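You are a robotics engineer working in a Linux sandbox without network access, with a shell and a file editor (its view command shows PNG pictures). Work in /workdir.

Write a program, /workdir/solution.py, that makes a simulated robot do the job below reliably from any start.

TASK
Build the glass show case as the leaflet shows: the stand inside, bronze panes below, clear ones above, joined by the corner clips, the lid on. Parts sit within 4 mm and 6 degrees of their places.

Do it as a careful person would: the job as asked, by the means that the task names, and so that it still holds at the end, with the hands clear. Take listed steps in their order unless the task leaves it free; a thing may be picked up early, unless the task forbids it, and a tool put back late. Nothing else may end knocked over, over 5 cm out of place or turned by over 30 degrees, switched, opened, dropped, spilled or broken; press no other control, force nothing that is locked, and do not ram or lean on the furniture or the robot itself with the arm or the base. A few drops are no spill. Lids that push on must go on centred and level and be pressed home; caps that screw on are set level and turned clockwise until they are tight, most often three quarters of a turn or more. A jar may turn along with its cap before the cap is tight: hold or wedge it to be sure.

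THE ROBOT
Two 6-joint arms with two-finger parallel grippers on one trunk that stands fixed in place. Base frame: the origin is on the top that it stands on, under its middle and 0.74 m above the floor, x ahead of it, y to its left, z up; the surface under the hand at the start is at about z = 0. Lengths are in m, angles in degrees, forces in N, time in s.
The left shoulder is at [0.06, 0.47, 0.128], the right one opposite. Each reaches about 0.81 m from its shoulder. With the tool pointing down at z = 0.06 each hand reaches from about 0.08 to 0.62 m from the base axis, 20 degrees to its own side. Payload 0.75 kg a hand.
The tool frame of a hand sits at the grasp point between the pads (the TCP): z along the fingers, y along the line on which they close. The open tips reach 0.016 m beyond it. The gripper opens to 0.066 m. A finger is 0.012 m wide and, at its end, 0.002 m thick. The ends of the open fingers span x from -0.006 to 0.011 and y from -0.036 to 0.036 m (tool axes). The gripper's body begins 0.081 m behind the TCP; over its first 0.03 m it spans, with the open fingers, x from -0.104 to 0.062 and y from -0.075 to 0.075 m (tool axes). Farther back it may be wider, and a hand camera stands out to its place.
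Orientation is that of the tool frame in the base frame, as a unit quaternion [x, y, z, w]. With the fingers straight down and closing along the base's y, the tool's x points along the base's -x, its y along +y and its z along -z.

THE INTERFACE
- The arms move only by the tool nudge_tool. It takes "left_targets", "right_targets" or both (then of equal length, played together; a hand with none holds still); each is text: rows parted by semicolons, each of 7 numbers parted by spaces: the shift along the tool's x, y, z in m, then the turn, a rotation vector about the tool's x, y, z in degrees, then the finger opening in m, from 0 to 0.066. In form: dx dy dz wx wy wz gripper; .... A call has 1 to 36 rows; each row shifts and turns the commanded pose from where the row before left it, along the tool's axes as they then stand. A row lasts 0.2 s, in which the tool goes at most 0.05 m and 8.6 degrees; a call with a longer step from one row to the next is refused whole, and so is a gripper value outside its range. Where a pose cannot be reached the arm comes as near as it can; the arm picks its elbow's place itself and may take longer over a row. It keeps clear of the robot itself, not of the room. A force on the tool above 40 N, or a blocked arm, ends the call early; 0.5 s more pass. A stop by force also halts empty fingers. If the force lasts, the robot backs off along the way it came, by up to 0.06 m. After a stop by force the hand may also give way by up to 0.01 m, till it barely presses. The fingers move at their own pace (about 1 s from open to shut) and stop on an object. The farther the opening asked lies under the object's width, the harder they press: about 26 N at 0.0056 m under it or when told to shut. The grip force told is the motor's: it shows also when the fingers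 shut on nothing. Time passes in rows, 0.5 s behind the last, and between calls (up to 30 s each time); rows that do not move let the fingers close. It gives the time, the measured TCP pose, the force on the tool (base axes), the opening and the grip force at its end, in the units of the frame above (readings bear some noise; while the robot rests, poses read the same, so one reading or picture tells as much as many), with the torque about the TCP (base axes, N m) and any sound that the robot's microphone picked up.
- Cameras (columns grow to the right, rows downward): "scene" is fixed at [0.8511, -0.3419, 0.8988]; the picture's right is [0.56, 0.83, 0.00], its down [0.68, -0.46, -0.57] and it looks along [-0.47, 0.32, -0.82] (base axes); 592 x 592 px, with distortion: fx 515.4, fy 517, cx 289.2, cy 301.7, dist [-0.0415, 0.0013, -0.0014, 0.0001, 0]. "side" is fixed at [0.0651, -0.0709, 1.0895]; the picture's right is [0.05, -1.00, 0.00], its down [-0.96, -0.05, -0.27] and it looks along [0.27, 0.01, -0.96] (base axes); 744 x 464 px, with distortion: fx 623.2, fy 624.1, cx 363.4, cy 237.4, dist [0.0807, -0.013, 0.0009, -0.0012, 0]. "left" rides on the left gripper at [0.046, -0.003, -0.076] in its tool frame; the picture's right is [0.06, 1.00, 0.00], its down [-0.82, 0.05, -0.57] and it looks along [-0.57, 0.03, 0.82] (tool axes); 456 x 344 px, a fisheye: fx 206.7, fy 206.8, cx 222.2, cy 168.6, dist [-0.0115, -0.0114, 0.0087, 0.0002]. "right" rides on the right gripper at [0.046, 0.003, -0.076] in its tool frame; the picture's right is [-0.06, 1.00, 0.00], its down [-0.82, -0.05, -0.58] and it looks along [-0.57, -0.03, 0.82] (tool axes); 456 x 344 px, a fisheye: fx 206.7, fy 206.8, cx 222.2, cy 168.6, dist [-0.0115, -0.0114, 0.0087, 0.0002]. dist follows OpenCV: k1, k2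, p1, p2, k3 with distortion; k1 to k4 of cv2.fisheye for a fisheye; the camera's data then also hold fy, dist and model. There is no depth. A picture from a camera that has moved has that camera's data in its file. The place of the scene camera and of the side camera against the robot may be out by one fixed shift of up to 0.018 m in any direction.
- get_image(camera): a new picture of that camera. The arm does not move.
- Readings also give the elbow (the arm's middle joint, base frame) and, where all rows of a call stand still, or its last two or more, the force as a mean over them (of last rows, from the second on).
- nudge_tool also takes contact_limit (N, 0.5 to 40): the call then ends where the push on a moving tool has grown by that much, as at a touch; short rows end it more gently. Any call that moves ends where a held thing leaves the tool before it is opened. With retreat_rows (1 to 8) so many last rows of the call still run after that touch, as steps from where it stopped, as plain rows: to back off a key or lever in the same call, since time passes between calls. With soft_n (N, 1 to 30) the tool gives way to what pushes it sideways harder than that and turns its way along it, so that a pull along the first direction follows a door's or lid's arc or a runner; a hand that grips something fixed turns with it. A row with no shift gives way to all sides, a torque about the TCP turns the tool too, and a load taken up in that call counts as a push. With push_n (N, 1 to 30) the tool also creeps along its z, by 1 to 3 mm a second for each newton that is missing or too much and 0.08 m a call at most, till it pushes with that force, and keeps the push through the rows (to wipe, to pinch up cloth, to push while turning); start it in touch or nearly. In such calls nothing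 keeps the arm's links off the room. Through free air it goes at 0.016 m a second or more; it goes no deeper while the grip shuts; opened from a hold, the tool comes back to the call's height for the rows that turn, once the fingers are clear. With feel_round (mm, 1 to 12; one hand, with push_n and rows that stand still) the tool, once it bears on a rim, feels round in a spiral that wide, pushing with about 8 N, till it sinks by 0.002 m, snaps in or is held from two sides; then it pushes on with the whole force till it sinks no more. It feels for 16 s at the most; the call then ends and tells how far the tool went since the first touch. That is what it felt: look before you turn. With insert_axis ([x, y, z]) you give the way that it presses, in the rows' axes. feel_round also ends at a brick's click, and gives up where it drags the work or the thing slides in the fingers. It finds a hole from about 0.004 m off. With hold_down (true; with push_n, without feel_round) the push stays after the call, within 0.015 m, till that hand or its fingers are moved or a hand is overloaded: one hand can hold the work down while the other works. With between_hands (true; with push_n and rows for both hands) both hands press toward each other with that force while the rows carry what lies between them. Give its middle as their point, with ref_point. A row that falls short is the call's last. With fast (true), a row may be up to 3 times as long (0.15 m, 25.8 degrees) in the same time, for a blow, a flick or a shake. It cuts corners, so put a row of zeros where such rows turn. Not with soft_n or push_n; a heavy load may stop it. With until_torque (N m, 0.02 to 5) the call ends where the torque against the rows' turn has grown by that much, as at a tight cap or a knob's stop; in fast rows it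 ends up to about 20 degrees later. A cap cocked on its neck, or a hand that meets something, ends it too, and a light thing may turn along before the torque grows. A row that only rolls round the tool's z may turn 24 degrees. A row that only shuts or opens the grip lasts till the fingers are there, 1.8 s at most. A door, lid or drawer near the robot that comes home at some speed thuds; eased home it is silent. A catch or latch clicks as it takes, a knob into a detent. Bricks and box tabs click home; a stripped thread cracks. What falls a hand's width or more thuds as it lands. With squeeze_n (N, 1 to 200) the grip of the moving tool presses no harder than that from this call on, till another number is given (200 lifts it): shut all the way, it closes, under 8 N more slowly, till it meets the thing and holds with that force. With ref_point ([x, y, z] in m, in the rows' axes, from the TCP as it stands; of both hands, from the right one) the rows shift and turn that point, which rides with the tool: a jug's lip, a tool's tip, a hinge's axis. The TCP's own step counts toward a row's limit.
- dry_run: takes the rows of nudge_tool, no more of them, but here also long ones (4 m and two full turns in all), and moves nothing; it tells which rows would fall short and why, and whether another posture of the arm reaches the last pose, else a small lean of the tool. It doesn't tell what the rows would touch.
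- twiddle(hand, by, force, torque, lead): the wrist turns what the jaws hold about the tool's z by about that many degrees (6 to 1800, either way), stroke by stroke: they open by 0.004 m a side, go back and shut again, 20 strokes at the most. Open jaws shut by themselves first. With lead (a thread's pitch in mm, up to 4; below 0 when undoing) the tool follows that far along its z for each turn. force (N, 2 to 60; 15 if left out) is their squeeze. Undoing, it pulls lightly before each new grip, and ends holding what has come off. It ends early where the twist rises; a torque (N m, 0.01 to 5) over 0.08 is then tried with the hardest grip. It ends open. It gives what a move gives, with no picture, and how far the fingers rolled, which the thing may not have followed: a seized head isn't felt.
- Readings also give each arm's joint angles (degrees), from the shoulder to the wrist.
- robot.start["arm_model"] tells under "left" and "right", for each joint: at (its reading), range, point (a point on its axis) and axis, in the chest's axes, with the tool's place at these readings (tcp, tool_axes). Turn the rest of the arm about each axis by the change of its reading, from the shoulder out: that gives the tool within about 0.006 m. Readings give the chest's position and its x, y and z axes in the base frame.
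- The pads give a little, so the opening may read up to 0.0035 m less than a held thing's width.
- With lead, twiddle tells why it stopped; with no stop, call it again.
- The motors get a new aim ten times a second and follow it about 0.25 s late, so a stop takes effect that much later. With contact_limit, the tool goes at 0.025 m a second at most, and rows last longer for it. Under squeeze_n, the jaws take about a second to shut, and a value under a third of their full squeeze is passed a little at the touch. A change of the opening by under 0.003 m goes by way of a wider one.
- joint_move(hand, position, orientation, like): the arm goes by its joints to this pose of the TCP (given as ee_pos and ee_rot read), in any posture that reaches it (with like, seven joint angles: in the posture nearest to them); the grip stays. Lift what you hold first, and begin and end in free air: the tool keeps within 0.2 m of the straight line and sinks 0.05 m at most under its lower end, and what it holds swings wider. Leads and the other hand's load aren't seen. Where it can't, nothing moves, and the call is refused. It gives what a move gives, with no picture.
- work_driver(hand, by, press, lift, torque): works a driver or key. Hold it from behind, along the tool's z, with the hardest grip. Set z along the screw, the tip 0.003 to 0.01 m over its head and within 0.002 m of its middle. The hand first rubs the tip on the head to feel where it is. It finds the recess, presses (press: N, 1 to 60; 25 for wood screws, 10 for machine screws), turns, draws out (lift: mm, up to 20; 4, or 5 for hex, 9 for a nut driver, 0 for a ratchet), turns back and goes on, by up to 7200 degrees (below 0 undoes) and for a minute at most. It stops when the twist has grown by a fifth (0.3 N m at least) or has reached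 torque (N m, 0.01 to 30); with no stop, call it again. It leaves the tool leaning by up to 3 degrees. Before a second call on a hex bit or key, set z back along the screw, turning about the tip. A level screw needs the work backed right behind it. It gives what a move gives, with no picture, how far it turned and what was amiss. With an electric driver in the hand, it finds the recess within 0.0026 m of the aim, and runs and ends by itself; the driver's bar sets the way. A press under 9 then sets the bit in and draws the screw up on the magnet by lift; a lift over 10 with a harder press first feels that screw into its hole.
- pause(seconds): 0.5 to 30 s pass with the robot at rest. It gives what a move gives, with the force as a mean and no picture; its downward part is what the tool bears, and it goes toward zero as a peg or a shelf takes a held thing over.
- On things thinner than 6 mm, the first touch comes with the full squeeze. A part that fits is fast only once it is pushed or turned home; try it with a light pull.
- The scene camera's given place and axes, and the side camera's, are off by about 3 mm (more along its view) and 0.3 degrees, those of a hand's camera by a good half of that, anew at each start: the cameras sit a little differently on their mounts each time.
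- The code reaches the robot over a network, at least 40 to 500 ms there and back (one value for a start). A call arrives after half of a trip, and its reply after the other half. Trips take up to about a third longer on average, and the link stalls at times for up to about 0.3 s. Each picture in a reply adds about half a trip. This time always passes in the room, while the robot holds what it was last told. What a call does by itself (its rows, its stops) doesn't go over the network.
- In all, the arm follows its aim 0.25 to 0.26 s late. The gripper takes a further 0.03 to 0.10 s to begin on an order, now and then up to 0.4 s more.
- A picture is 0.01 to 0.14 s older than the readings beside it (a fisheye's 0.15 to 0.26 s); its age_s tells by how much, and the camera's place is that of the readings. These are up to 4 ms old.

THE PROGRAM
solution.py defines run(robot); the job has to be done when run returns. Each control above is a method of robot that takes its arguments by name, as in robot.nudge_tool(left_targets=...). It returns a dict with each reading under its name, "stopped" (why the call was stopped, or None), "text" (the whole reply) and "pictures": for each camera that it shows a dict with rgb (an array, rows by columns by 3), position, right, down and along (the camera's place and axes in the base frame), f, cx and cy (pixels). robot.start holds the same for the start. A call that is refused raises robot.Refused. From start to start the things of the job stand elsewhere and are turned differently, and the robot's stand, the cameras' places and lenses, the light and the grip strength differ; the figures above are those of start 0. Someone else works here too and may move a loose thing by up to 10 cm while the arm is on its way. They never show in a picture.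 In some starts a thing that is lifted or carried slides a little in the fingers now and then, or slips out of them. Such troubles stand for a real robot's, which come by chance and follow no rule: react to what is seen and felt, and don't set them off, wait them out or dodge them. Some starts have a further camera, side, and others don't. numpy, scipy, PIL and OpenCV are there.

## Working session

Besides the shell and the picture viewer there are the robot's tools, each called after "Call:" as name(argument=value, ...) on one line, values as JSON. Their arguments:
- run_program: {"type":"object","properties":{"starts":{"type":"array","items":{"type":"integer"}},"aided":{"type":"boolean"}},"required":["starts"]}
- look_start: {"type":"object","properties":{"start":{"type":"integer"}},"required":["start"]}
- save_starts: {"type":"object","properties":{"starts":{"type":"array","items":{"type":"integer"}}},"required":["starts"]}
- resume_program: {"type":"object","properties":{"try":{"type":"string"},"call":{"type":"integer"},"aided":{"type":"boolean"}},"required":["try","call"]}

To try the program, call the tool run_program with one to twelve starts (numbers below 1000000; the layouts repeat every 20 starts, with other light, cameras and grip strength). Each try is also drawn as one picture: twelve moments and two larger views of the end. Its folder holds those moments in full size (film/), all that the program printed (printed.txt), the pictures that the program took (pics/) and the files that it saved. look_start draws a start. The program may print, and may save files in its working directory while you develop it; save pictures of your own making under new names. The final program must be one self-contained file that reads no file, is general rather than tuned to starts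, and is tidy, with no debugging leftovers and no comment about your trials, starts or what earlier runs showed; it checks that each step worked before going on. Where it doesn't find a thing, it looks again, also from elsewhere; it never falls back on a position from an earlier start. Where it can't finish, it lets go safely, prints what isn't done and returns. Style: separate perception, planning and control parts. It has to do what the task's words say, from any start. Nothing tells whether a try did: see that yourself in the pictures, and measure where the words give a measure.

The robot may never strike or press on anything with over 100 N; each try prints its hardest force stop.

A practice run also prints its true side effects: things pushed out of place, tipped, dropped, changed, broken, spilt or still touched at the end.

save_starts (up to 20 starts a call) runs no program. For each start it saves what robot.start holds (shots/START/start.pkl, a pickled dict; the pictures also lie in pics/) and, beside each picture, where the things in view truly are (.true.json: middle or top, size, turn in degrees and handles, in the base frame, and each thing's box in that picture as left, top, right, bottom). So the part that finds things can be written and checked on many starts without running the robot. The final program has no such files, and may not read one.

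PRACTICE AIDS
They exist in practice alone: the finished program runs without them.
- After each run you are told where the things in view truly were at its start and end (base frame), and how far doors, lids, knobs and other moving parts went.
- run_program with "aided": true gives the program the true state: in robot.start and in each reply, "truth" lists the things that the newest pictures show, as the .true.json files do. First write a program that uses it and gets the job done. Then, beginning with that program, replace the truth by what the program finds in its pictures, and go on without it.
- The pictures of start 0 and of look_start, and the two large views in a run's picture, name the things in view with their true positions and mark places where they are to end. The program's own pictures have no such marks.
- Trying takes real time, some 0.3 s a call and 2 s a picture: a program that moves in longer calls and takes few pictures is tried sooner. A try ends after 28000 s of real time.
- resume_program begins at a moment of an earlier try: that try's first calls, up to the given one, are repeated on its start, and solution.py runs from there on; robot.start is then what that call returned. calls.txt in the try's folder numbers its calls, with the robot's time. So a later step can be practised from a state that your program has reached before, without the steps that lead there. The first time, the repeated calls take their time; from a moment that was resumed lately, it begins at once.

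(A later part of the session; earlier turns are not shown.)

```bash
cd /workdir; cat src/30_tracker*
```

```text
# ======================================================================================
# Perception: pictures, and fitting edge models to them
# ======================================================================================

WHITE, TAN, GREEN, BROWN, BRASS, AMBER, AQUA = np.array(
    [(0.08, 0.06), (0.44, 0.18), (-0.04, 0.4), (0.45, -0.05), (1.1, 0.75), (0.9, 0.12), (-0.2, 0.8)])


def tints(colours):
    """How warm and how green colours are, whatever the light and shade."""
    return np.log(colours + 10) @ np.array([(1, -1.25), (0, 2.5), (-1, -1.25)], np.float32)


def cue(tint=WHITE, leaving=0.0, brighter=0.0, anyhow=0.0):
    """What marks an edge on the way outward: the colour leaves a tint, gets brighter, or changes anyhow."""
    return np.r_[tint, leaving, brighter, anyhow]


ANY, BRIGHTER = cue(anyhow=1), cue(brighter=1)


class View:
    """One picture, with its lens, the camera's pose in the case frame and what blocks its sight."""

    def __init__(self, picture):
        self.rgb = np.asarray(picture["rgb"])[..., :3].astype(np.float32)
        self.smooth = cv2.GaussianBlur(self.rgb, (0, 0), 0.6)
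        self.size = np.array(self.rgb.shape[1::-1])
        self.focal = np.array([picture["f"], picture.get("fy", picture["f"])], float)
        self.centre = np.array([picture["cx"], picture["cy"]], float)
        self.dist = np.r_[np.asarray(picture.get("dist", []), float), np.zeros(5)]
        self.fisheye = picture.get("model") == "fisheye"
        left, _, right = np.linalg.svd(np.array([picture["right"], picture["down"], picture["along"]], float).T)
        self.read_pose = frame(left @ right, picture["position"])
        self.pose, self.spread, self.located = self.read_pose, None, False
        self.hand = self.blockers = None

    def project(self, points, pose=None):
        pose = self.pose if pose is None else pose
        local = (points - pose[:3, 3]) @ pose[:3, :3]
        k = self.dist
        if self.fisheye:
            radius = np.hypot(local[..., 0], local[..., 1]) + 1e-12
            angle = np.arctan2(radius, local[..., 2])
            a2 = np.minimum(angle ** 2, 1.5)
            bent = angle * (1 + a2 * (k[0] + a2 * (k[1] + a2 * (k[2] + a2 * k[3]))))
            flat = local[..., :2] * (bent / radius)[..., None]
        else:
            x, y = np.moveaxis(local[..., :2] / np.maximum(local[..., 2:], 1e-3), -1, 0)
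            r2 = np.minimum(x * x + y * y, 1.5)
            gain = 1 + r2 * (k[0] + r2 * (k[1] + r2 * k[4]))
            flat = np.stack([x * gain + 2 * k[2] * x * y + k[3] * (r2 + 2 * x * x),
                             y * gain + 2 * k[3] * x * y + k[2] * (r2 + 2 * y * y)], -1)
        return flat * self.focal + self.centre

    def rays(self, pixels):
        """Unit lines of sight through pixels, in the case frame."""
        flat = (np.asarray(pixels, float) - self.centre) / self.focal
        bent = np.linalg.norm(flat, axis=-1) + 1e-12
        k, true = self.dist, bent
        for _ in range(5):
            a2 = np.minimum(true ** 2, 1.5)
            higher = k[2] + a2 * k[3] if self.fisheye else k[4]
            true = bent / (1 + a2 * (k[0] + a2 * (k[1] + a2 * higher)))
        angle = true if self.fisheye else np.arctan(true)
        local = np.concatenate([flat * (np.sin(angle) / bent)[..., None], np.cos(angle)[..., None]], -1)
        return local @ self.pose[:3, :3].T

    def inside(self, pixels, margin=4):
        good = ((pixels >= margin) & (pixels <= self.size - 1 - margin)).all(-1)
        if self.fisheye:
            good &= np.linalg.norm(pixels - self.centre, axis=-1) < 0.49 * self.size[0] - margin
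        return good

    def sees(self, points, hiders=None, pose=None):
        """Which points are in the picture and hidden neither by the robot nor by the hiders."""
        pose = self.pose if pose is None else pose
        good = self.inside(self.project(points, pose))
        if self.blockers is not None:
            good[good] = ~self.blockers.hides(np.zeros(3), apply(inverse(pose), points[good]), 1.2 * MM)
        if hiders is not None:
            good[good] = ~hiders.hides(pose[:3, 3], points[good], -0.35 * MM)
        return good

    def doubt(self, spread, distance):
        """By how many pixels things at that distance may be off, for a spread of the camera's pose."""
        return self.focal[0] * np.sqrt((spread[:3] ** 2).sum() / distance ** 2 + (spread[3:] ** 2).sum())

    def eye(self, camera, pose, spacing=3.5):
        return Eye(apply(inverse(pose), camera[:3, 3]), spacing / self.focal[0])

    def information(self, camera, shape, pose, hiders):
        """How well a picture from that camera pose would fix a shape's pose, along the shape's own axes."""
        eye = self.eye(camera, pose, 7)
        marks = shape.marks(eye)
        marks = marks[self.sees(apply(pose, marks.points), hiders, camera)]
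        sight = marks.points - eye.point
        across = unit(np.cross(marks.tangents, sight)) * self.focal[0] / np.linalg.norm(sight, axis=1, keepdims=True)
        rows = np.einsum("ni,nij->nj", across, swing(marks.points))
        return 0.4 * (rows.T * marks.weights) @ rows

    def colours(self, pixels, image=None):
        image = self.smooth if image is None else image
        flat = np.asarray(pixels, np.float32).reshape(-1, 2)
        count = len(flat)
        grid = np.zeros((count // 1000 + 1, 1000, 2), np.float32)
        grid.reshape(-1, 2)[:count] = flat
        values = cv2.remap(image, grid, None, cv2.INTER_LINEAR, borderMode=cv2.BORDER_REPLICATE)
        return values.reshape(-1, *image.shape[2:])[:count].reshape(*np.shape(pixels)[:-1], *image.shape[2:])


class Marks:
    """Points on a shape's edges, each with the change of colour expected on crossing it outward."""

    def __init__(self, points, tangents, outward, contrast, weights):
        count = len(points)
        self.points, self.tangents, self.outward = (np.broadcast_to(v, (count, 3)) for v in (points, tangents, outward))
        self.contrast, self.weights = np.broadcast_to(contrast, (count, len(ANY))), np.broadcast_to(weights, count)

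    def fields(self):
        return self.points, self.tangents, self.outward, self.contrast, self.weights

    def __getitem__(self, chosen):
        return Marks(*(field[chosen] for field in self.fields()))

    def __add__(self, other):
        return Marks(*map(np.concatenate, zip(self.fields(), other.fields())))


class Eye:
    """A camera's place in a shape's frame; it lays marks on edges, evenly spread as it sees them."""

    def __init__(self, point, spacing):
        self.point, self.spacing = point, spacing

    def lines(self, ends, outward=EZ, contrast=ANY, weights=1.0):
        ends = np.reshape(ends, (-1, 2, 3))
        sight = ends - self.point
        swept = np.arccos(np.clip(unit(sight).prod(1).sum(1), -1, 1))
        counts = np.rint(swept / self.spacing).astype(int)
        line = np.repeat(np.arange(len(ends)), counts)
        angle = (np.arange(len(line)) - (np.cumsum(counts) - counts)[line] + 0.5) / counts[line] * swept[line]
        shares = np.linalg.norm(sight, axis=2)[line, ::-1] * np.sin(np.c_[swept[line] - angle, angle])
        marks = Marks(ends[:, 0], unit(ends[:, 1] - ends[:, 0]), outward, contrast, weights)[line]
        marks.points = np.einsum("ne,nei->ni", shares, ends[line]) / shares.sum(1, keepdims=True)
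        return marks

    def circle(self, radius, height, contrast=ANY, weight=1.0):
        count = 2 * np.pi * radius / np.linalg.norm(self.point - height * EZ) / self.spacing
        points = ring(radius, height, int(np.clip(count, 8, 80)))
        outward = unit(points * (1, 1, 0))
        return Marks(points, np.cross(EZ, outward), outward, contrast, weight)

    def outline(self, marks, body):
        """Those of the marks that have the body on one side and the background on the other."""
        sight = marks.points - self.point
        across = unit(np.cross(marks.tangents, sight))
        one, other = (body.hides(self.point, self.point + 3 * (sight + side * 0.45 * MM * across)) for side in (1, -1))
        marks.outward = across * np.where(one, -1, 1)[:, None]
        return marks[one != other]


class Probe:
    """The edges found in a picture across one shape's marks."""

    PEAKS = 4

    def __init__(self, view, camera, shape, pose, hiders, reach):
        self.view = view
        marks = shape.marks(view.eye(camera, pose))
        marks = marks[view.sees(apply(pose, marks.points), hiders, camera)]
        self.points, self.weights = marks.points, marks.weights
        self.pixels, along, out = (view.project(apply(pose, marks.points + 0.1 * MM * step), camera)
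                                   for step in (0, marks.tangents, marks.outward))
        along = unit(along - self.pixels)
        normals = along[:, ::-1] * (1, -1)
        self.normals = normals * np.where(((out - self.pixels) * normals).sum(1) < 0, -1, 1)[:, None]
        self.offsets, self.strengths = self.find_edges(along, marks.contrast, reach)

    def find_edges(self, along, contrast, reach):
        steps = np.arange(-reach - 2, reach + 3)
        line = self.pixels[:, None] + steps[:, None] * self.normals[:, None]
        profile = sum(self.view.colours(line + side * along[:, None]) for side in (-1.3, 0, 1.3)) / 3
        strangeness = np.linalg.norm(tints(profile) - contrast[:, None, :2], axis=-1)
        slope = (profile[:, 2:] - profile[:, :-2]) / 2
        light = np.exp(np.log((profile[:, 2:] + profile[:, :-2]) / 2 + 10).mean(-1))
        by_tint = (strangeness[:, 2:] - strangeness[:, :-2]) / 2 * light ** 2 / maximum_filter1d(light, 7)
        changes = np.stack([by_tint, slope.mean(-1), np.sqrt((slope ** 2).mean(-1))], -1)
        response = (changes * contrast[:, None, 2:]).sum(-1) * self.view.inside(line[:, 1:-1], 2)
        before, middle, after = response[:, :-2], response[:, 1:-1], response[:, 2:]
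        level = np.where((middle > before) & (middle >= after) & (middle > 0), middle / (light[:, 1:-1] + 20), 0)
        places = steps[2:-2] + (before - after) / np.minimum(before - 2 * middle + after, -1e-6) / 2
        best = np.argsort(-level, axis=1)[:, :self.PEAKS + reach // 8]
        level = np.take_along_axis(level, best, 1)
        return np.clip(np.take_along_axis(places, best, 1), -99, 99), level ** 2 / (level ** 2 + 0.045 ** 2)

    def travel(self, camera, pose):
        """How far the marks move across their edges when camera and shape take these poses."""
        return ((self.view.project(apply(pose, self.points), camera) - self.pixels) * self.normals).sum(1)


class Fit:
    """Finds the parameters x (a priori standard normal) for which shapes lie on the edges in pictures.

    layout(x) lists (view, camera pose, shape, shape's pose); hiders(x) is the body that may hide marks.
    """

    CLUTTER = 0.15
    TRUST = 0.3

    def __init__(self, layout, size, hiders, reaches=(8, 3), tries=1500, start=None):
        self.x = np.zeros(size) if start is None else np.array(start, float)
        for index, reach in enumerate(reaches):
            body = hiders(self.x)
            self.probes = [Probe(*item, body, reach) for item in layout(self.x)]
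            self.offsets, self.strengths, self.weights = (
                np.concatenate([getattr(probe, name) for probe in self.probes])
                for name in ("offsets", "strengths", "weights"))
            self.slopes = np.stack([
                np.concatenate([probe.travel(camera, pose) for probe, (_, camera, _, pose)
                                in zip(self.probes, layout(self.x + step))]) / 0.01
                for step in 0.01 * np.eye(size)], 1)
            widths = [w for w in (8.0, 4.0, 2.5) if w < reach / 3] + [1.5, 1.1, 0.8, 0.7, 0.7]
            seeds = self.seeds(tries, reach, widths[0]) if index == 0 and tries else np.zeros((1, size))
            step = self.climb(seeds, widths)
            self.misses = self.offsets - (self.slopes @ step)[:, None]
            self.x = self.x + step
        self.covariance = np.linalg.inv(self.information + np.eye(size))

    def seeds(self, tries, reach, width):
        """The most promising of many steps drawn from the prior."""
        grid = np.arange(-reach - 4, reach + 5)
        table = (self.strengths[..., None] * np.exp(-0.5 * ((self.offsets[..., None] - grid) / width) ** 2)).sum(1)
        table = (self.weights[:, None] * np.log(self.CLUTTER + np.minimum(table, 1))).astype(np.float32)
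        random = np.random.default_rng(0)
        steps = random.normal(size=(tries, len(self.x))) * random.uniform(0.3, 1.4, (tries, 1))
        steps[0] = 0
        some = slice(None, None, len(table) // 400 + 1)
        cells = np.clip(np.rint(steps @ self.slopes[some].T).astype(int) - grid[0], 0, len(grid) - 1)
        scores = table[some][np.arange(cells.shape[1]), cells].sum(1)
        return steps[np.r_[0, np.argsort(-scores)[:11]]]

    def climb(self, steps, widths):
        """Improves each step while narrowing what counts as a hit; gives the best one."""
        for width in np.repeat(widths, 2):
            misses = self.offsets - (steps @ self.slopes.T)[..., None]
            hits = self.strengths * np.exp(-0.5 * (misses / width) ** 2)
            total = hits.sum(-1)
            scores = self.TRUST * np.log(self.CLUTTER + np.minimum(total, 1)) @ self.weights
            scores -= 0.5 * ((self.x + steps) ** 2).sum(1)
            share = self.TRUST * self.weights / (self.CLUTTER + total) / width ** 2
            information = (self.slopes.T * (share * total)[:, None]) @ self.slopes
            pull = (share * (hits * misses).sum(-1)) @ self.slopes - self.x - steps
            steps = steps + np.linalg.solve(information + np.eye(len(self.x)), pull[..., None])[..., 0]
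        best = scores.argmax()
        self.information, self.score = information[best], scores[best]
        return steps[best]

    def support(self, chosen=None):
        """The share of the chosen probes' marks that lie on an edge, and the number of these marks."""
        ends = np.cumsum([len(probe.points) for probe in self.probes])
        owner = np.searchsorted(ends, np.arange(ends[-1]), side="right")
        taken = self.weights * (1 if chosen is None else np.isin(owner, chosen))
        hit = (self.strengths * np.exp(-0.5 * (self.misses / 0.9) ** 2)).max(1, initial=0)
        return (taken @ hit) / (taken.sum() + 1e-9), taken.sum()
```

```bash
cd /workdir; cat src/40_shapes* src/50_world*
```

```text
# ======================================================================================
# The things: their shapes (in mm), their edges as cameras see them, and how they are held and fitted
# ======================================================================================

QUARTERS = [turn(EZ, k * np.pi / 2) for k in range(4)]
NORMALS = np.array([quarter[:3, 0] for quarter in QUARTERS])
BOARD_TOP, PLINTH_TOP, WALL_LINE = 15 * MM, 43 * MM, 61 * MM

Grip = collections.namedtuple("Grip", "tool width")
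Entry = collections.namedtuple("Entry", "touch dip path")


def square(reach, height, length=None):
    """The four sides of a square about the z axis, in the order of NORMALS."""
    length = reach if length is None else length
    return np.array([apply(quarter, [(reach, -length, height), (reach, length, height)]) for quarter in QUARTERS]) * MM


def grips_at(point, closing, approach, tilts, width):
    """Grips on one point, leaning about the closing line, with the camera on either side."""
    ways = [(rot(closing, tilt * DEG) @ approach, side * closing) for tilt in tilts for side in (1, -1)]
    return [Grip(frame(np.c_[np.cross(y, z), y, z], np.array(point) * MM) @ shift(*-PAD), width * MM) for z, y in ways]


def turned_grips(grips, turns):
    return [Grip(pose @ grip.tool, grip.width) for pose in turns for grip in grips]


def resting(body, pose):
    """The pose lowered until the body stands on z = 0, centred over the origin."""
    points = apply(pose, body.points)
    return shift(*-(points.max(0) + points.min(0))[:2] / 2, -points[:, 2].min()) @ pose


class Bench:
    """What stays put: the table and what is around it, the board with the plinth and the racks, and the leaflet."""

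    board = box((-135, 195), (-420, 420), (0, 15))
    plinth = box((-82, 82), (-82, 82), (15, 43))
    racks = union([box((-12, 149), (132 * side, 218 * side), (15, 31)) for side in (1, -1)])
    leaflet = hull([(x, y, z) for x, z in ((207, 0), (350, 265), (400, 265), (400, 0)) for y in (-543, -117)])
    table = box((-900, 900), (-1200, 1200), (-50, 0))
    walls = union([box((-900, 900), (-800, -608), (0, 1200)), box((420, 600), (-800, 900), (0, 1200)),
                   box((100, 600), (660, 900), (0, 1200))])
    hiders = union([board, plinth, racks, leaflet])
    body = union([table, board, plinth, box((-97, 97), (-97, 97), (15, 25)), racks, leaflet, walls])
    RIM = np.array([(195, -420, 15), (195, 420, 15), (-135, 420, 15), (-135, -420, 15)]) * MM

    def marks(self, eye):
        rim = np.stack([self.RIM, np.roll(self.RIM, -1, 0)], 1)
        toward = NORMALS @ eye.point
        far = toward < (self.RIM * NORMALS).sum(1)
        marks = eye.lines(rim[far], NORMALS[far], cue(TAN, 0.4, -0.8))
        far, near = toward < 0.082, toward > 0.09
        marks += eye.lines(square(82, 43)[far], NORMALS[far], BRIGHTER)
        marks += eye.lines(square(82, 43)[near], NORMALS[near], ANY, 0.2)
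        marks += eye.lines(square(82, 25, 56)[near], NORMALS[near], BRIGHTER, 0.2)
        marks += eye.lines(square(54.7, 43), NORMALS, cue(GREEN, 1), 0.3)
        marks += eye.lines(square(64.6, 43, 55), NORMALS, BRIGHTER, 0.3)
        return marks + eye.circle(15.2 * MM, PLINTH_TOP, ANY, 0.5)


class Fingers:
    """The two edges of each finger that the hand's own camera sees against the background."""

    EDGES = np.array([[(-3.36, 0.46, 10.9), (-24.25, 6.26, -46.6)], [(8.36, 2.83, 14.4), (14.2, 15.1, -14.3)]]) * MM
    OUTWARD = np.array([(-1, -1, 0), (0, 1, 1)])

    def __init__(self, width):
        self.edges = self.EDGES + EY * width / 2

    def marks(self, eye):
        mirror = np.array([1, -1, 1])
        return eye.lines([self.edges, self.edges * mirror], np.r_[self.OUTWARD, self.OUTWARD * mirror], BRIGHTER)


class Lathed:
    """A round brass piece, from the radii and heights of its profile."""

    def __init__(self, profile):
        self.profile = np.array(profile, float)
        self.body = self.solid(32)

    def solid(self, count):
        rings = [ring(radius, height, count) for radius, height in self.profile]
        return union([hull(np.r_[low, high]) for low, high in zip(rings, rings[1:])])

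    def marks(self, eye):
        bearing, distance = np.arctan2(eye.point[1], eye.point[0]), np.hypot(*eye.point[:2]) / MM
        sides = [[rot(EZ, bearing + side * np.arccos(min(1, low[0] / distance))) @ (low[0], 0, end[1]) for end in (low, high)]
                 for low, high in zip(self.profile, self.profile[1:]) if low[0] == high[0] for side in (1, -1)]
        marks = eye.lines(np.array(sides) * MM, contrast=cue(BRASS, 1))
        for radius, height in self.profile * MM:
            marks += eye.circle(radius, height, cue(BRASS, 1))
        return eye.outline(marks, self.body)


class Shape:
    """A kind of part.

    places: its poses in the finished case. twins: the turns that leave it as it is. rests: how it can lie about,
    the way it is built in first. keys: the points that enter first, depth: how far they enter, and binds: how firmly
    it holds a neighbour along its axes. slack: how far it may be off its place once it is built in.
    """

    opaque = True
    round_grip = False
    twins = [np.eye(4)]
    rests = []
    depth = 14 * MM
    binds = np.ones(3)
    play = 20 * MM
    in_hand = mm_deg(2, 0.6, 2, 1.5, 3, 1)

    def entry(self, attempt):
        """Relative to its place: the pose in which it comes to the opening, how far it dips, and its way on."""
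        return Entry(shift(0, 0, self.depth), 7 * MM, [])


class Stand(Shape):
    """Its origin is the middle of its foot's underside."""

    name = "stand"
    round_grip = True
    lathed = Lathed([(15, 0), (15, 20), (8, 26), (8, 50), (22, 56), (22, 68)])
    body = union([cylinder(15, 0, 24), cylinder(8, 24, 50, 6), cylinder(22.3, 52, 68)])
    solid = lathed.body
    twins = [turn(EZ, k * 15 * DEG) for k in range(24)]
    places = [shift(0, 0, 27 * MM)]
    depth = 16 * MM
    rests = [np.eye(4), resting(solid, turn(EY, 82.9 * DEG)), resting(solid, turn(EY, np.pi))]
    grips = turned_grips(grips_at((0, 0, 60), EY, -EZ, (0, 15, 30, 45, 60, 82), 44), twins)
    keys = ring(12, 0, 4) * MM
    slack = mm_deg(0.3, 0.3, 0.3, 0.7, 0.7, 0.01)

    def marks(self, eye):
        return self.lathed.marks(eye) + eye.circle(15 * MM, 20 * MM, ANY, 0.7) + eye.circle(22 * MM, 68 * MM, ANY, 0.4)

    def entry(self, attempt):
        """It dips in with one side of its foot and wobbles, so that the hole's rim centres it."""
        def leaning(bearing, back, sunk):
            heading = turn(EZ, (100 * attempt + bearing) * DEG)
            return heading @ shift(-back * MM, 0, self.depth - sunk * MM) @ turn(EY, 6 * DEG) @ inverse(heading)

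        wobble = [leaning(bearing, 0, 3) for bearing in range(0, 241, 60)]
        return Entry(leaning(0, 1, -1.6), 3 * MM, wobble + [shift(0, 0, self.depth - 7.5 * MM)])


class Pane(Shape):
    """Its origin is the middle of its lower edge, its y its normal."""

    opaque = False
    body = solid = box((-54.5, 54.5), (-2.25, 2.25), (0, 109))
    edges = apply(shift(0, 0, 54.5 * MM) @ turn(EX, np.pi / 2), np.r_[square(54.5, 2.25), square(54.5, -2.25)])
    twins = QUARTERS[::2]
    grips = turned_grips(grips_at((0, 0, 92), EY, -EZ, (0, 15, 30), 5) + grips_at((5, 0, 95), EY, -EZ, (42,), 5)
                         + grips_at((22, 0, 94), EY, -EZ, (30, 42, 52), 5) + grips_at((36, 0, 93), EY, -EZ, (52, 61, 70), 5), twins)
    keys = np.array([(-54.5, 0, 0), (54.5, 0, 0)]) * MM
    binds = np.array([0.3, 1, 1])
    in_hand = mm_deg(2, 0.4, 2, 0.45, 3, 0.5)
    play = 16 * MM

    def __init__(self, name, rim_contrast, quarters, level, depth, slack):
        self.name, self.rim_contrast, self.depth, self.slack = name, rim_contrast, depth * MM, slack
        self.places = [QUARTERS[k] @ shift(0, WALL_LINE, level * MM) for k in quarters]

    def marks(self, eye):
        return eye.outline(eye.lines(self.edges, contrast=self.rim_contrast, weights=0.5), self.body)

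    def entry(self, attempt):
        """It goes in with one corner first, slides up to the end of the gap, and then comes level."""
        side, across = (-1) ** attempt, (0, 0, 1.5, -1.5)[attempt % 4] * MM

        def slanted(angle, beyond, sunk):
            corner = shift(side * beyond * MM, across, self.depth - sunk * MM)
            return corner @ about(side * self.keys[1], turn(EY, side * angle * DEG))

        return Entry(slanted(4, -3, 0), 5 * MM, [slanted(4, 2.5, 5), slanted(0, 1.5, 8)])


class Clip(Shape):
    """Its origin is the middle of its post; its slotted arms run along x and y."""

    name = "clip"
    CUE = cue(WHITE, 1, -0.2, 0.25)
    SWAP = frame(np.array([[0.0, 1, 0], [1, 0, 0], [0, 0, -1]]))
    WALL = [(5.7, 15.5), (4.7, 15.5), (2.8, 11), (2.8, -11), (4.7, -15.5), (5.7, -15.5)]
    arm = union([hull([(x, side * y, z) for x in (5, 23.6) for y, z in wall]) for wall in [WALL] for side in (1, -1)]
                + [box((5, 23.6), (-3, 3), (-1.5, 1.5))])
    solid = union([box((-5.7, 5.7), (-5.7, 5.7), (-15.5, 15.5)), arm, arm.at(SWAP)])
    body = union([box((-5.7, 23.6), (-5.7, 5.7), (-15.5, 15.5)), box((-5.7, 5.7), (-5.7, 23.6), (-15.5, 15.5))])
    twins = [np.eye(4), SWAP]
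    places = [quarter @ shift(-WALL_LINE, -WALL_LINE, 138 * MM) for quarter in QUARTERS]
    rests = [resting(body, np.eye(4)), resting(body, turn(EX, np.pi / 2)),
             resting(body, turn(EX, np.pi / 2) @ turn(EZ, -135 * DEG))]
    grips = (turned_grips(grips_at((17.5, 0, 5), EY, -EZ, (0, 15, 30, 45, 60), 11.4)
                          + grips_at((17.5, 0, -5), EY, EZ, (0, -15, -30, -45, -60), 11.4)
                          + grips_at((17.5, 0, 0), EY, -EX, (0,), 11.4), twins)
             + grips_at((1, 1, 0), EZ, unit(EX + EY), (0, 22, -22, 45, -45), 31))
    keys = np.array([(16, 0, -15.5), (0, 16, -15.5)]) * MM
    slack = mm_deg(1.5, 1.5, 0.4, 1, 1, 1)
    play = 16 * MM

    def __init__(self):
        walls = np.array([[(y * side, z) for y, z in self.WALL] for side in (1, -1)])
        ends = np.concatenate([np.full((2, 6, 1), 23.6), walls], 2)
        lines = [np.stack([ends, np.roll(ends, 1, 1)], 2), np.stack([ends, ends - (17.9, 0, 0)], 2),
                 [[(x, -5.7, z), (x, 5.7, z)] for x, z in corners((-5.7, 5.7), (-15.5, 15.5))],
                 [[(23.6, -2.8, z), (23.6, 2.8, z)] for z in (-1.5, 1.5)]]
        lines = np.concatenate([np.reshape(group, (-1, 2, 3)) for group in lines]) * MM
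        upright = np.array([[(x, x, -15.5), (x, x, 15.5)] for x in (-5.7, 5.7)]) * MM
        self.edges = np.r_[lines, apply(self.SWAP, lines), upright]

    def marks(self, eye):
        return eye.outline(eye.lines(self.edges, contrast=self.CUE), self.solid)

    def entry(self, attempt):
        """It starts a little outside its place, so that the post clears the panes' ends."""
        out = -(1.0, 1.8, 0.4)[attempt % 3] * MM
        return Entry(shift(out, out, self.depth), 7.5 * MM, [])


class Lid(Shape):
    """Its origin is the middle of its skirt's lower edge."""

    name = "lid"
    round_grip = True
    knob = Lathed([(12, 28), (12, 42.5)])
    plate = union([box((-76, 76), (-76, 76), (8.3, 18)), box((-70.5, 70.5), (-70.5, 70.5), (0, 8.3))])
    body = solid = union([plate, cylinder(12, 18, 43)])
    twins = QUARTERS
    places = [shift(0, 0, 240 * MM)]
    rests = [np.eye(4)]
    grips = turned_grips(grips_at((0, 0, 34), EY, -EZ, (0, 15, 30, 45), 24), Stand.twins)
    keys = np.array([apply(quarter, (61, 0, 0)) for quarter in QUARTERS]) * MM
    depth = 8 * MM
    slack = mm_deg(2, 2, 0.5, 0.5, 0.5, 1)

    def marks(self, eye):
        edges = eye.lines(np.r_[square(76, 18), square(76, 8.3), square(70.5, 0)], contrast=cue(BROWN, 0.6, 0.5))
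        return eye.outline(edges, self.plate) + self.knob.marks(eye)


BENCH, STAND, CLIP, LID = Bench(), Stand(), Clip(), Lid()
BRONZE = Pane("bronze pane", cue(AMBER, 1, 0.4), (2, 0, 3, 1), 27.3, 15.7, mm_deg(0.7, 0.6, 0.3, 1.2, 0.15, 0.35))
CLEAR = Pane("clear pane", cue(AQUA, 1, 0.15), (0, 2, 3, 1), 139, 14.5, mm_deg(1.2, 1.5, 0.4, 1.8, 0.3, 0.7))
BUILD_ORDER = (STAND, BRONZE, CLIP, CLEAR, LID)
RACK_SLOTS = [(shape, shift((5 + 42 * index) * MM, side * 175 * MM, BOARD_TOP) @ turn(EZ, np.pi / 2))
              for shape, side in ((BRONZE, 1), (CLEAR, -1)) for index in range(4)]

# ======================================================================================
# Perception: what is where
# ======================================================================================

class Trouble(Exception):
    """A step could not be done as planned."""


class Part:
    """One piece of the case. It is racked, lies about, is held, or is built in and then has a place."""

    def __init__(self, shape, pose, racked=False):
        self.shape, self.pose, self.racked = shape, pose, racked
        self.place = None

    def body(self):
        return self.shape.body.at(self.pose)

    def rest(self):
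        """The index of the rest that is nearest to how it lies."""
        ups = np.array([[(rest @ twin)[2, :3] for twin in self.shape.twins] for rest in self.shape.rests])
        return (ups @ self.pose[2, :3]).max(1).argmax()


class World:
    def __init__(self, base):
        self.base = base
        self.parts = [Part(shape, pose, racked=True) for shape, pose in RACK_SLOTS]
        self.unexplored = [box((-300, 400), (-700, 700), (0, 75))]

    def obstacles(self, without=()):
        parts = [part.body() for part in self.parts if part not in without]
        return union([BENCH.body, TRUNK.at(self.base)] + parts + self.unexplored)

    def hiders(self, without=()):
        parts = [part.shape.solid.at(part.pose) for part in self.parts if part.shape.opaque and part not in without]
        return union([BENCH.hiders, TRUNK.at(self.base)] + parts)

    def spare(self, shape):
        return [part for part in self.parts if part.shape is shape and part.place is None]

    def built(self):
        return [part for part in self.parts if part.place is not None]

    def open_places(self, shape):
        taken = [part.place[:3, 3] for part in self.built() if part.shape is shape]
        return [place for place in shape.places if all(np.abs(place[:3, 3] - other).max() > MM for other in taken)]

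    def bearers(self, shape, place):
        """The built-in parts that a part goes into or onto at this place, each with the key that meets it."""
        return [(part, key) for key in apply(place, shape.keys) for part in self.built() if part.shape is not shape
                and shape.body.at(place).gaps(part.shape.body.at(part.place)).min() < 2 * MM
                and part.shape.body.at(part.place).hides(key, key[None] + MM * EZ, 3 * MM)[0]]

    def seat_for(self, shape, place):
        """The place, moved along with the parts that bear it as they now stand."""
        rows, misses = [np.diag(1 / mm_deg(5, 5, 5, 0.3, 0.3, 1.5))], [np.zeros(6)]
        for part, key in self.bearers(shape, place):
            weights = part.shape.binds[:, None] * part.place[:3, :3].T / (0.5 * MM)
            rows.append(weights @ swing([key - place[:3, 3]])[0])
            misses.append(weights @ (apply(part.pose @ inverse(part.place), key) - key))
        return nudged(place, np.linalg.lstsq(np.concatenate(rows), np.concatenate(misses), rcond=None)[0])


def find_base(view):
    """The robot's base frame within the case frame, from where the tan board lies on the green table; or None."""
    cell, half = 0.004, 0.48
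    x, y = np.meshgrid(np.arange(-0.45, 1.15, cell), np.arange(-0.85, 0.85, cell), indexing="ij")
    pixels = view.project(np.stack([x, y, np.full(x.shape, BOARD_TOP)], -1), view.read_pose)
    tan, green = (np.linalg.norm(tints(view.colours(pixels)) - tint, axis=-1) < 0.19 for tint in (TAN, GREEN))
    evidence = ((tan * 1.0 - green) * view.inside(pixels)).astype(np.float32)
    grid = np.stack(np.meshgrid(*[np.arange(-half, half, cell)] * 2, [0.0], indexing="ij"), -1)[:, :, 0]
    matches = []
    for yaw in np.arange(-44, 45, 2) * DEG:
        u, v, _ = np.moveaxis(grid @ rot(EZ, yaw), -1, 0)
        outside = np.maximum(np.abs(u - 0.03) - 0.165, np.abs(v) - 0.42)
        felt = np.maximum(np.abs(u), np.abs(v)) < 0.055
        template = ((outside < 0) * 1.0 - (outside >= 0) * (outside < 0.04) - 2.0 * felt).astype(np.float32)
        _, score, _, (column, row) = cv2.minMaxLoc(cv2.matchTemplate(evidence, template, cv2.TM_CCORR))
        matches.append((score / np.abs(template).sum(), x[row, 0] + half, y[0, column] + half, yaw))
    _, case_x, case_y, yaw = max(matches)
    base = inverse(shift(case_x, case_y, 0) @ turn(EZ, yaw))
    spread = np.r_[np.full(3, 12 * MM), 0.4 * DEG, 0.4 * DEG, 1.2 * DEG]
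    fit = Fit(lambda x: [(view, motion(x * spread) @ base @ view.read_pose, BENCH, np.eye(4))], 6,
              lambda x: BENCH.hiders, (20, 6, 3), 3000)
    view.pose = motion(fit.x * spread) @ base @ view.read_pose
    step = fit.x * spread * (1, 1, 0, 0, 0, 1)
    return motion(step) @ base if fit.support()[0] > 0.3 else None


class Sight:
    """Takes pictures, works out where each was taken from, and measures parts in them."""

    VIEW_NOISE = mm_deg(0.5, 0.5, 0.5, 0.1, 0.1, 0.1)
    SEAT_NOISE = mm_deg(0.2, 0.2, 0.2, 0.03, 0.03, 0.03)

    def __init__(self, robot, world, hands):
        self.robot, self.world, self.hands = robot, world, hands

    def look(self, hand):
        """A picture from a hand's camera. If the bench is recognised in it, that also calibrates the arm."""
        view = View(self.robot.get_image(camera=hand.side)["pictures"][hand.side])
        if hand.part is None and hand.width > 0.02:
            self.find_seat(hand, view)
        model, view.hand = hand.model, hand
        view.pose, view.spread, gain = model.expect(lambda x: model.camera(hand.joints, x), self.VIEW_NOISE)
        others = [other.outline() for other in self.hands if other is not hand]
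        view.blockers = union([hand.in_own_sight(hand.width)] + [body.at(inverse(view.pose)) for body in others])
        landmarks = [(BENCH, np.eye(4))] + [(part.shape, part.pose) for part in self.world.parts if part.racked]
        hiders = self.world.hiders()
        doubt = view.doubt(view.spread, 0.2)
        fit = Fit(lambda x: [(view, view.pose @ motion(view.spread @ x), *mark) for mark in landmarks], 6,
                  lambda x: hiders, (int(min(2 * doubt, 50)), 9, 3) if doubt > 6 else (7, 3), 20000 if doubt > 6 else 600)
        support, count = fit.support()
        view.located = support > (0.45 if doubt > 6 else 0.35) and count > (100 if doubt > 6 else 15)
        if view.located:
            view.pose = view.pose @ motion(view.spread @ fit.x)
            view.spread = view.spread @ np.linalg.cholesky(fit.covariance)
            model.learn(gain, fit)
            hand.carry()
        return view

    def find_seat(self, hand, view):
        model, shape = hand.model, Fingers(hand.width)
        seat, spread, gain = model.expect(model.seat, self.SEAT_NOISE)
        fit = Fit(lambda x: [(view, seat @ motion(spread @ x), shape, np.eye(4))], 6, lambda x: None,
                  (14, 4) if np.abs(spread).max() > 1.2 * MM else (4,), 600)
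        if fit.support()[0] > 0.6:
            model.learn(gain, fit)

    def measure(self, views, guesses, reach=9):
        """Fits parts to pictures. guesses: for each part a pose, and its spread along the part's own axes.

        Gives for each part its pose, the share of its edges that were found, and their number.
        """
        parts = list(guesses)
        still = self.world.hiders(parts)
        riders = {view.hand.part: index for index, view in enumerate(views) if view.hand is not None}

        def poses(x):
            steps = x.reshape(-1, 6)
            cameras = [view.pose @ motion(view.spread @ step) for view, step in zip(views, steps)]
            found = [pose @ motion(spread @ step) for (pose, spread), step in zip(guesses.values(), steps[len(views):])]
            return cameras, [cameras[riders[part]] @ inverse(views[riders[part]].pose) @ pose if part in riders else pose
                             for part, pose in zip(parts, found)]

        def layout(x):
            cameras, found = poses(x)
            return [(view, camera, part.shape, pose)
                    for part, pose in zip(parts, found) for view, camera in zip(views, cameras)]

        def hiders(x):
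            return union([still] + [part.shape.solid.at(pose) for part, pose in zip(parts, poses(x)[1]) if part.shape.opaque])

        fit = Fit(layout, 6 * (len(views) + len(parts)), hiders, (reach, 5, 3) if reach > 9 else (reach, 3), 300 * reach)
        return {part: Finding(pose, *fit.support(index * len(views) + np.arange(len(views))))
                for index, (part, pose) in enumerate(zip(parts, poses(fit.x)[1]))}


Finding = collections.namedtuple("Finding", "pose support count")


def spread_about(pose, pivot, sigmas):
    """The spread of a part's pose, in its own axes, from independent shifts and turns along a pivot's axes."""
    relative = inverse(pose) @ pivot
    rotation = relative[:3, :3]
    return np.block([[rotation, np.cross(relative[:3, 3], rotation.T).T], [np.zeros((3, 3)), rotation]]) * sigmas
```

```bash
cd /workdir; cat src/60_planning* src/65_choices*
```

```text
# ======================================================================================
# Planning: postures and routes
# ======================================================================================

JOINT_TRAVEL = np.array([0.45, 0.45, 0.35, 0.2, 0.25, 0.12])
EASY_LOW, EASY_HIGH = np.radians([-150, -95, 27, -160, 16, -166]), np.radians([150, 65, 165, 160, 119, 166])


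def posture(hand, tool):
    """The joints for a tool pose, if they keep clear of the arm's limits and singularities; else None."""
    joints = hand.model.solve(tool)
    return joints if joints is not None and (joints > EASY_LOW).all() and (joints < EASY_HIGH).all() else None


def travel(one, other):
    return np.linalg.norm((one - other) * JOINT_TRAVEL, axis=-1)


class Room:
    """The free space for one hand, at one finger opening and with one load, among fixed obstacles."""

    MARGIN = 16 * MM
    ALLOWANCE = np.array([0, 4, 0, 4, 4, 4, 4, 4, 6, 6, 6]) * MM

    def __init__(self, hand, obstacles, width, load=None):
        self.hand, self.obstacles, self.width, self.load = hand, obstacles, width, load

    def gaps(self, joints):
        """The distances of the arm's and the load's pieces from the obstacles and from the arm itself."""
        links = self.hand.model.links(joints)
        limbs = union([TURRET.at(links[0])] + [limb.at(links[index]) for index, limb in LIMBS])
        gaps = [outline(links, self.width).gaps(self.obstacles) - self.ALLOWANCE[:, None], FRONT.at(links[6]).gaps(limbs) + 12 * MM]
        if self.load is not None:
            gaps.append(self.load.at(links[6]).gaps(union([self.obstacles, limbs])))
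        return np.concatenate([gap.ravel() for gap in gaps])

    def clearance(self, joints):
        return self.gaps(joints).min()

    def route(self, start, goal):
        """Joint waypoints from start to goal, by way of a lazily checked road map; None if there is no way."""
        ends = np.minimum(self.gaps(start), self.gaps(goal))
        needed = np.minimum(self.MARGIN, ends - 0.25 * np.abs(ends) - 0.5 * MM)
        downs = np.array([self.hand.arm.tool(joints)[2, :3] for joints in (start, goal)])
        sway = np.arccos(np.clip(downs[0] @ downs[1], -1, 1)) + 50 * DEG

        def free(joints):
            down = self.hand.arm.tool(joints)[2, :3]
            steady = self.load is None or np.arccos(np.clip(downs @ down, -1, 1)).sum() < sway
            return steady and (self.gaps(joints) > needed).all()

        @functools.lru_cache(maxsize=None)
        def passable(one, other):
            count = int(travel(nodes[one], nodes[other]) / 0.012) + 2
            shares = sorted(range(1, count), key=lambda k: -(k & -k))
            return all(free(nodes[one] + (nodes[other] - nodes[one]) * share / count) for share in shares)

        nodes = [start, goal]
        for batch in ((), self.waypoints(start, goal), self.strays(start, goal)):
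            nodes += [joints for joints in batch if joints is not None and free(joints)]
            path = shortest_path(travel(np.array(nodes)[:, None], np.array(nodes)) + 0.05, passable)
            if path is not None:
                return [nodes[index] for index in path[1:]]
        return None

    def drawn_back(self, joints, rise, pull):
        """The tool's pose in a posture, but higher and nearer to the shoulder."""
        model = self.hand.model
        tool = model.tool(joints)
        inward = unit((apply(model.base(), self.hand.arm.shoulder) - tool[:3, 3]) * (1, 1, 0))
        return shift(*(rise * EZ + pull * inward)) @ tool

    def waypoints(self, start, goal):
        for share, rise, pull in itertools.product((0, 1, 0.5, 0.25, 0.75), (0, 0.04, 0.09, 0.15, 0.23), (0, 0.06, 0.14, 0.24)):
            if rise + pull > 0:
                yield posture(self.hand, self.drawn_back(start + share * (goal - start), rise, pull))

    def strays(self, start, goal):
        random = np.random.default_rng(0)
        for _ in range(260):
            shares = np.clip(random.uniform(-0.4, 1.4) + random.normal(0, (0, 0, 0, 0.2, 0.2, 0.5)), 0, 1)
            size = random.uniform(0.1, 1)
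            tool = self.drawn_back(start + shares * (goal - start), *size * random.uniform((0, -0.05), (0.3, 0.25)))
            yield posture(self.hand, nudged(tool, size * random.normal(0, mm_deg(60, 60, 10, 12, 12, 20))))


def shortest_path(lengths, passable):
    """The nodes from node 0 to node 1; edges are only checked once they lie on the shortest way."""
    while True:
        before = dijkstra(lengths, indices=1, return_predecessors=True)[1]
        if before[0] < 0:
            return None
        path = [0]
        while path[-1] != 1:
            path.append(before[path[-1]])
        blocked = next((edge for edge in zip(path, path[1:]) if not passable(*sorted(edge))), None)
        if blocked is None:
            return path
        lengths[blocked] = lengths[blocked[::-1]] = 0


def tool_looking(eye, target, roll):
    """The tool pose whose camera lies at eye and sees the target just beyond the fingertips."""
    along = unit(target - eye)
    side = unit(np.cross(along, EZ + 0.01 * EX))
    rotation = np.c_[np.cross(side, along), side, along] @ rot(EZ, roll) @ rot(EY, 17 * DEG)
    return frame(rotation, eye) @ shift(-0.0465, 0, 0.0764)


def vantages(hand, room, target, distances, elevations, turns=16):
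    """Free postures from which the hand's camera looks at the target, each with the effort of going there."""
    for distance, elevation, k in itertools.product(distances, elevations, range(turns)):
        eye = target + distance * rot(EZ, 2 * np.pi * k / turns) @ rot(EY, -elevation * DEG) @ EX
        postures = (posture(hand, tool_looking(eye, target, roll * DEG)) for roll in (0, 90, 180, 270))
        efforts = [(travel(joints, hand.joints) + 0.12 * awkwardness(joints), joints) for joints in postures if joints is not None]
        yield from itertools.islice((way for way in cheapest_first(efforts) if room.clearance(way[1]) > room.MARGIN), 1)


def cheapest_first(ways):
    return sorted(ways, key=lambda way: way[0])


def awkwardness(joints):
    """How near a posture is to a stretched elbow and to the wrist's limits, where the arm is least exact."""
    elbow, twist, pitch, roll = np.degrees(joints[2:])
    excess = [(60 - elbow) / 20, (pitch - 103) / 15, (35 - pitch) / 15, (abs(roll) - 145) / 20, (abs(twist) - 120) / 30]
    return (np.maximum(excess, 0) ** 2).sum()


def watching(hand, room, hiders, points, doubts):
    """Postures from which the hand's camera best tells where some points lie, the best first.

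    doubts: for each part that bears on the points its shape, its pose and the information that there is on the pose.
    """
    def cost(effort, joints):
        camera, variance = hand.model.camera(joints), 0
        for shape, pose, known in doubts:
            near = points[np.argsort(np.linalg.norm(points - shape.body.at(pose).points.mean(0), axis=1))]
            levers = swing(apply(inverse(pose), near if shape is doubts[0][0] else near[:1]))
            covariance = np.linalg.inv(known + hand.lens.information(camera, shape, pose, hiders))
            variance += np.einsum("nij,jk,nik,i->n", levers, covariance, levers, (1, 1, 0.3)).mean()
        return np.log(variance) + 0.4 * effort

    ways = vantages(hand, room, points.mean(0), (0.16, 0.2, 0.25, 0.31), (12, 25, 38, 52, 68))
    return [joints for _, joints in cheapest_first((cost(effort, joints), joints) for effort, joints in ways)]


Transfer = collections.namedtuple("Transfer", "cost hand part grip goal final")
LIFT = 34 * MM


def headroom(part_top, tool, width):
    """How far the hand must rise for its fingertips to clear a height."""
    return part_top + 14 * MM - apply(tool, fingers(round(width / MM)).points)[:, 2].min()


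def ground(body):
    """The height of what lies under a body: the board or the table; None if it is on the board's edge."""
    points = body.points[:, :2]
    low, high = BENCH.RIM.min(0)[:2], BENCH.RIM.max(0)[:2]
    if (points > low + 8 * MM).all() and (points < high - 8 * MM).all():
        return BOARD_TOP
    return 0.0 if ((points.max(0) < low - 12 * MM) | (points.min(0) > high + 12 * MM)).any() else None


class Planner:
    """Chooses the hand, the grip and the goal for moving one part."""

    def __init__(self, world, hands, part):
        self.world, self.hands, self.part, self.shape = world, hands, part, part.shape
        self.obstacles = world.obstacles([part])
        self.known, self.barred = {}, []

    def strain(self, hand, grip, pose, carried):
        """The cost of reaching down to a part in this pose, and of holding it this much higher; inf if it cannot be."""
        tool, opening = pose @ grip.tool, min(WIDE_OPEN, grip.width + self.shape.play)
        key = (hand.side, grip.width, carried, (tool.round(4) + 0).tobytes())
            self.known[key] = np.inf
            low = posture(hand, tool) if tool[2, 2] < -0.3 and abs(tool[2, 1]) < 0.2 else None
            if low is not None:
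                rise = max(carried, headroom(apply(pose, self.shape.body.points)[:, 2].max(), tool, opening))
                high = posture(hand, raised(tool, rise))
                room = Room(hand, self.obstacles, opening)
                clearance = -1 if high is None else min(room.clearance(low), room.clearance(high))
                if clearance > 2 * MM:
                    lean = np.arccos(min(1, -tool[2, 2]))
                    self.known[key] = awkwardness(low) + (4 * MM / clearance) ** 2 + 0.7 * lean ** 2 + 0.2 * awkwardness(high)

    def holds(self, pose):
        """The ways in which a part in this pose can be taken."""
        ways = [(self.strain(hand, grip, pose, LIFT) + self.reluctance(hand, grip, pose), hand, grip)
                for hand in self.hands for grip in self.shape.grips]
        return cheapest_first(way for way in ways if way[0] < np.inf)

    def reluctance(self, hand, grip, pose):
        """The cost of reaching across the case, and of grips like those that led nowhere."""
        across = pose[1, 3] * hand.arm.shoulder[1] < 0
        return 1.2 * across + sum(np.inf if grip is way.grip else 0.4 for way in self.barred if way.hand is hand)

    def has_route(self, transfer):
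        hand, grip = transfer.hand, transfer.grip
        ends = [posture(hand, raised(pose @ grip.tool, rise))
                for pose, rise in ((self.part.pose, LIFT), (transfer.goal, self.carried(transfer.final)))]
        return Room(hand, self.obstacles, grip.width, self.shape.body.at(inverse(grip.tool))).route(*ends) is not None

    def carried(self, final):
        """How high over its goal the part arrives."""
        return self.shape.depth + 29 * MM if final else LIFT

    def best(self, holds, goals, final):
        best = Transfer(np.inf, None, self.part, None, None, final)
        for cost, hand, grip in holds:
            if cost < best.cost:
                for goal in goals:
                    total = 0.6 * cost + self.strain(hand, grip, goal, self.carried(final))
                    if total < best.cost:
                        best = Transfer(total, hand, self.part, grip, goal, final)
        return best

    def direct(self, places, pose=None):
        """The best way straight to one of the places."""
        holds = self.holds(self.part.pose if pose is None else pose)
        return self.best(holds, [place @ twin for place in places for twin in self.shape.twins], True)

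    def free_spots(self):
        """Where the part could be set down for a new grip, the roomiest first."""
        radius = np.linalg.norm(self.shape.body.at(self.shape.rests[-1]).points[:, :2], axis=1).max() / MM
        others = union([BENCH.racks, BENCH.plinth, BENCH.leaflet, BENCH.walls, TRUNK.at(self.world.base)]
                       + [part.body() for part in self.world.parts if part is not self.part])
        shoulders = np.array([apply(hand.model.base(), hand.arm.shoulder)[:2] for hand in self.hands])
        spots = []
        for x, y in corners(np.arange(-0.1, 0.33, 0.02), np.arange(-0.56, 0.57, 0.02)):
            reach = np.linalg.norm(shoulders - (x, y), axis=1).min()
            way = np.linalg.norm(self.part.pose[:2, 3] - (x, y))
            if 0.22 < reach < 0.42 and way < 0.45:
                column = cylinder(radius, 0, 60, 8).at(shift(x, y, 0))
                height, room = ground(column), column.gaps(others).min()
                if height is not None and room > 20 * MM:
                    spots.append((abs(reach - 0.3) + 0.1 * way - 2 * min(room, 0.07), x, y, height))
        chosen = []
        for _, *spot in sorted(spots):
            if all(np.linalg.norm(np.subtract(spot, other)) > 0.07 for other in chosen):
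                chosen.append(spot)
        return chosen[:4]

    def regrip(self, places):
        """A way to set the part down so that it can then be built in, or at least lies more nearly right."""
        holds, now = self.holds(self.part.pose), self.part.rest()
        best = Transfer(np.inf, None, self.part, None, None, False)
        for spot in self.free_spots():
            for index, rest in enumerate(self.shape.rests[:now + 1]):
                for yaw in np.arange(0, 360, 30) * DEG:
                    pose = shift(*spot) @ turn(EZ, yaw) @ rest
                    twins = [pose @ twin for twin in self.shape.twins if abs((pose @ twin)[2, 1] * pose[2, 1]) < 9]
                    first = self.best(holds[:40], twins, False)
                    if first.cost < best.cost:
                        after = min(self.direct(places, pose).cost, 8 + 4 * index if index < now else np.inf)
                        if first.cost + after < best.cost:
                            best = first._replace(cost=first.cost + after)
            if best.cost < 5:
                break
        return best


def choose(world, hands, shape):
    """The next transfer of a part of this shape, or None."""
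    planners, places = [Planner(world, hands, part) for part in world.spare(shape)], world.open_places(shape)
    for _ in range(10):
        ways = [[planner.direct([place]) for place in places] for planner in planners]
        costs = np.minimum([[way.cost for way in row] for row in ways], 20)
        pairs = list(zip(*linear_sum_assignment(costs)))
        row, column = min(pairs, key=lambda pair: (costs[pair] > 10, pair[1] if isinstance(shape, Pane) else costs[pair]))
        way, planner = ways[row][column], planners[row]
        if way.cost > 10 and shape.rests:
            way = min(way, planner.regrip([places[column]]), key=lambda each: each.cost)
        if way.hand is None:
            return None
        if planner.has_route(way):
            return way
        planner.barred.append(way)
    return None
```

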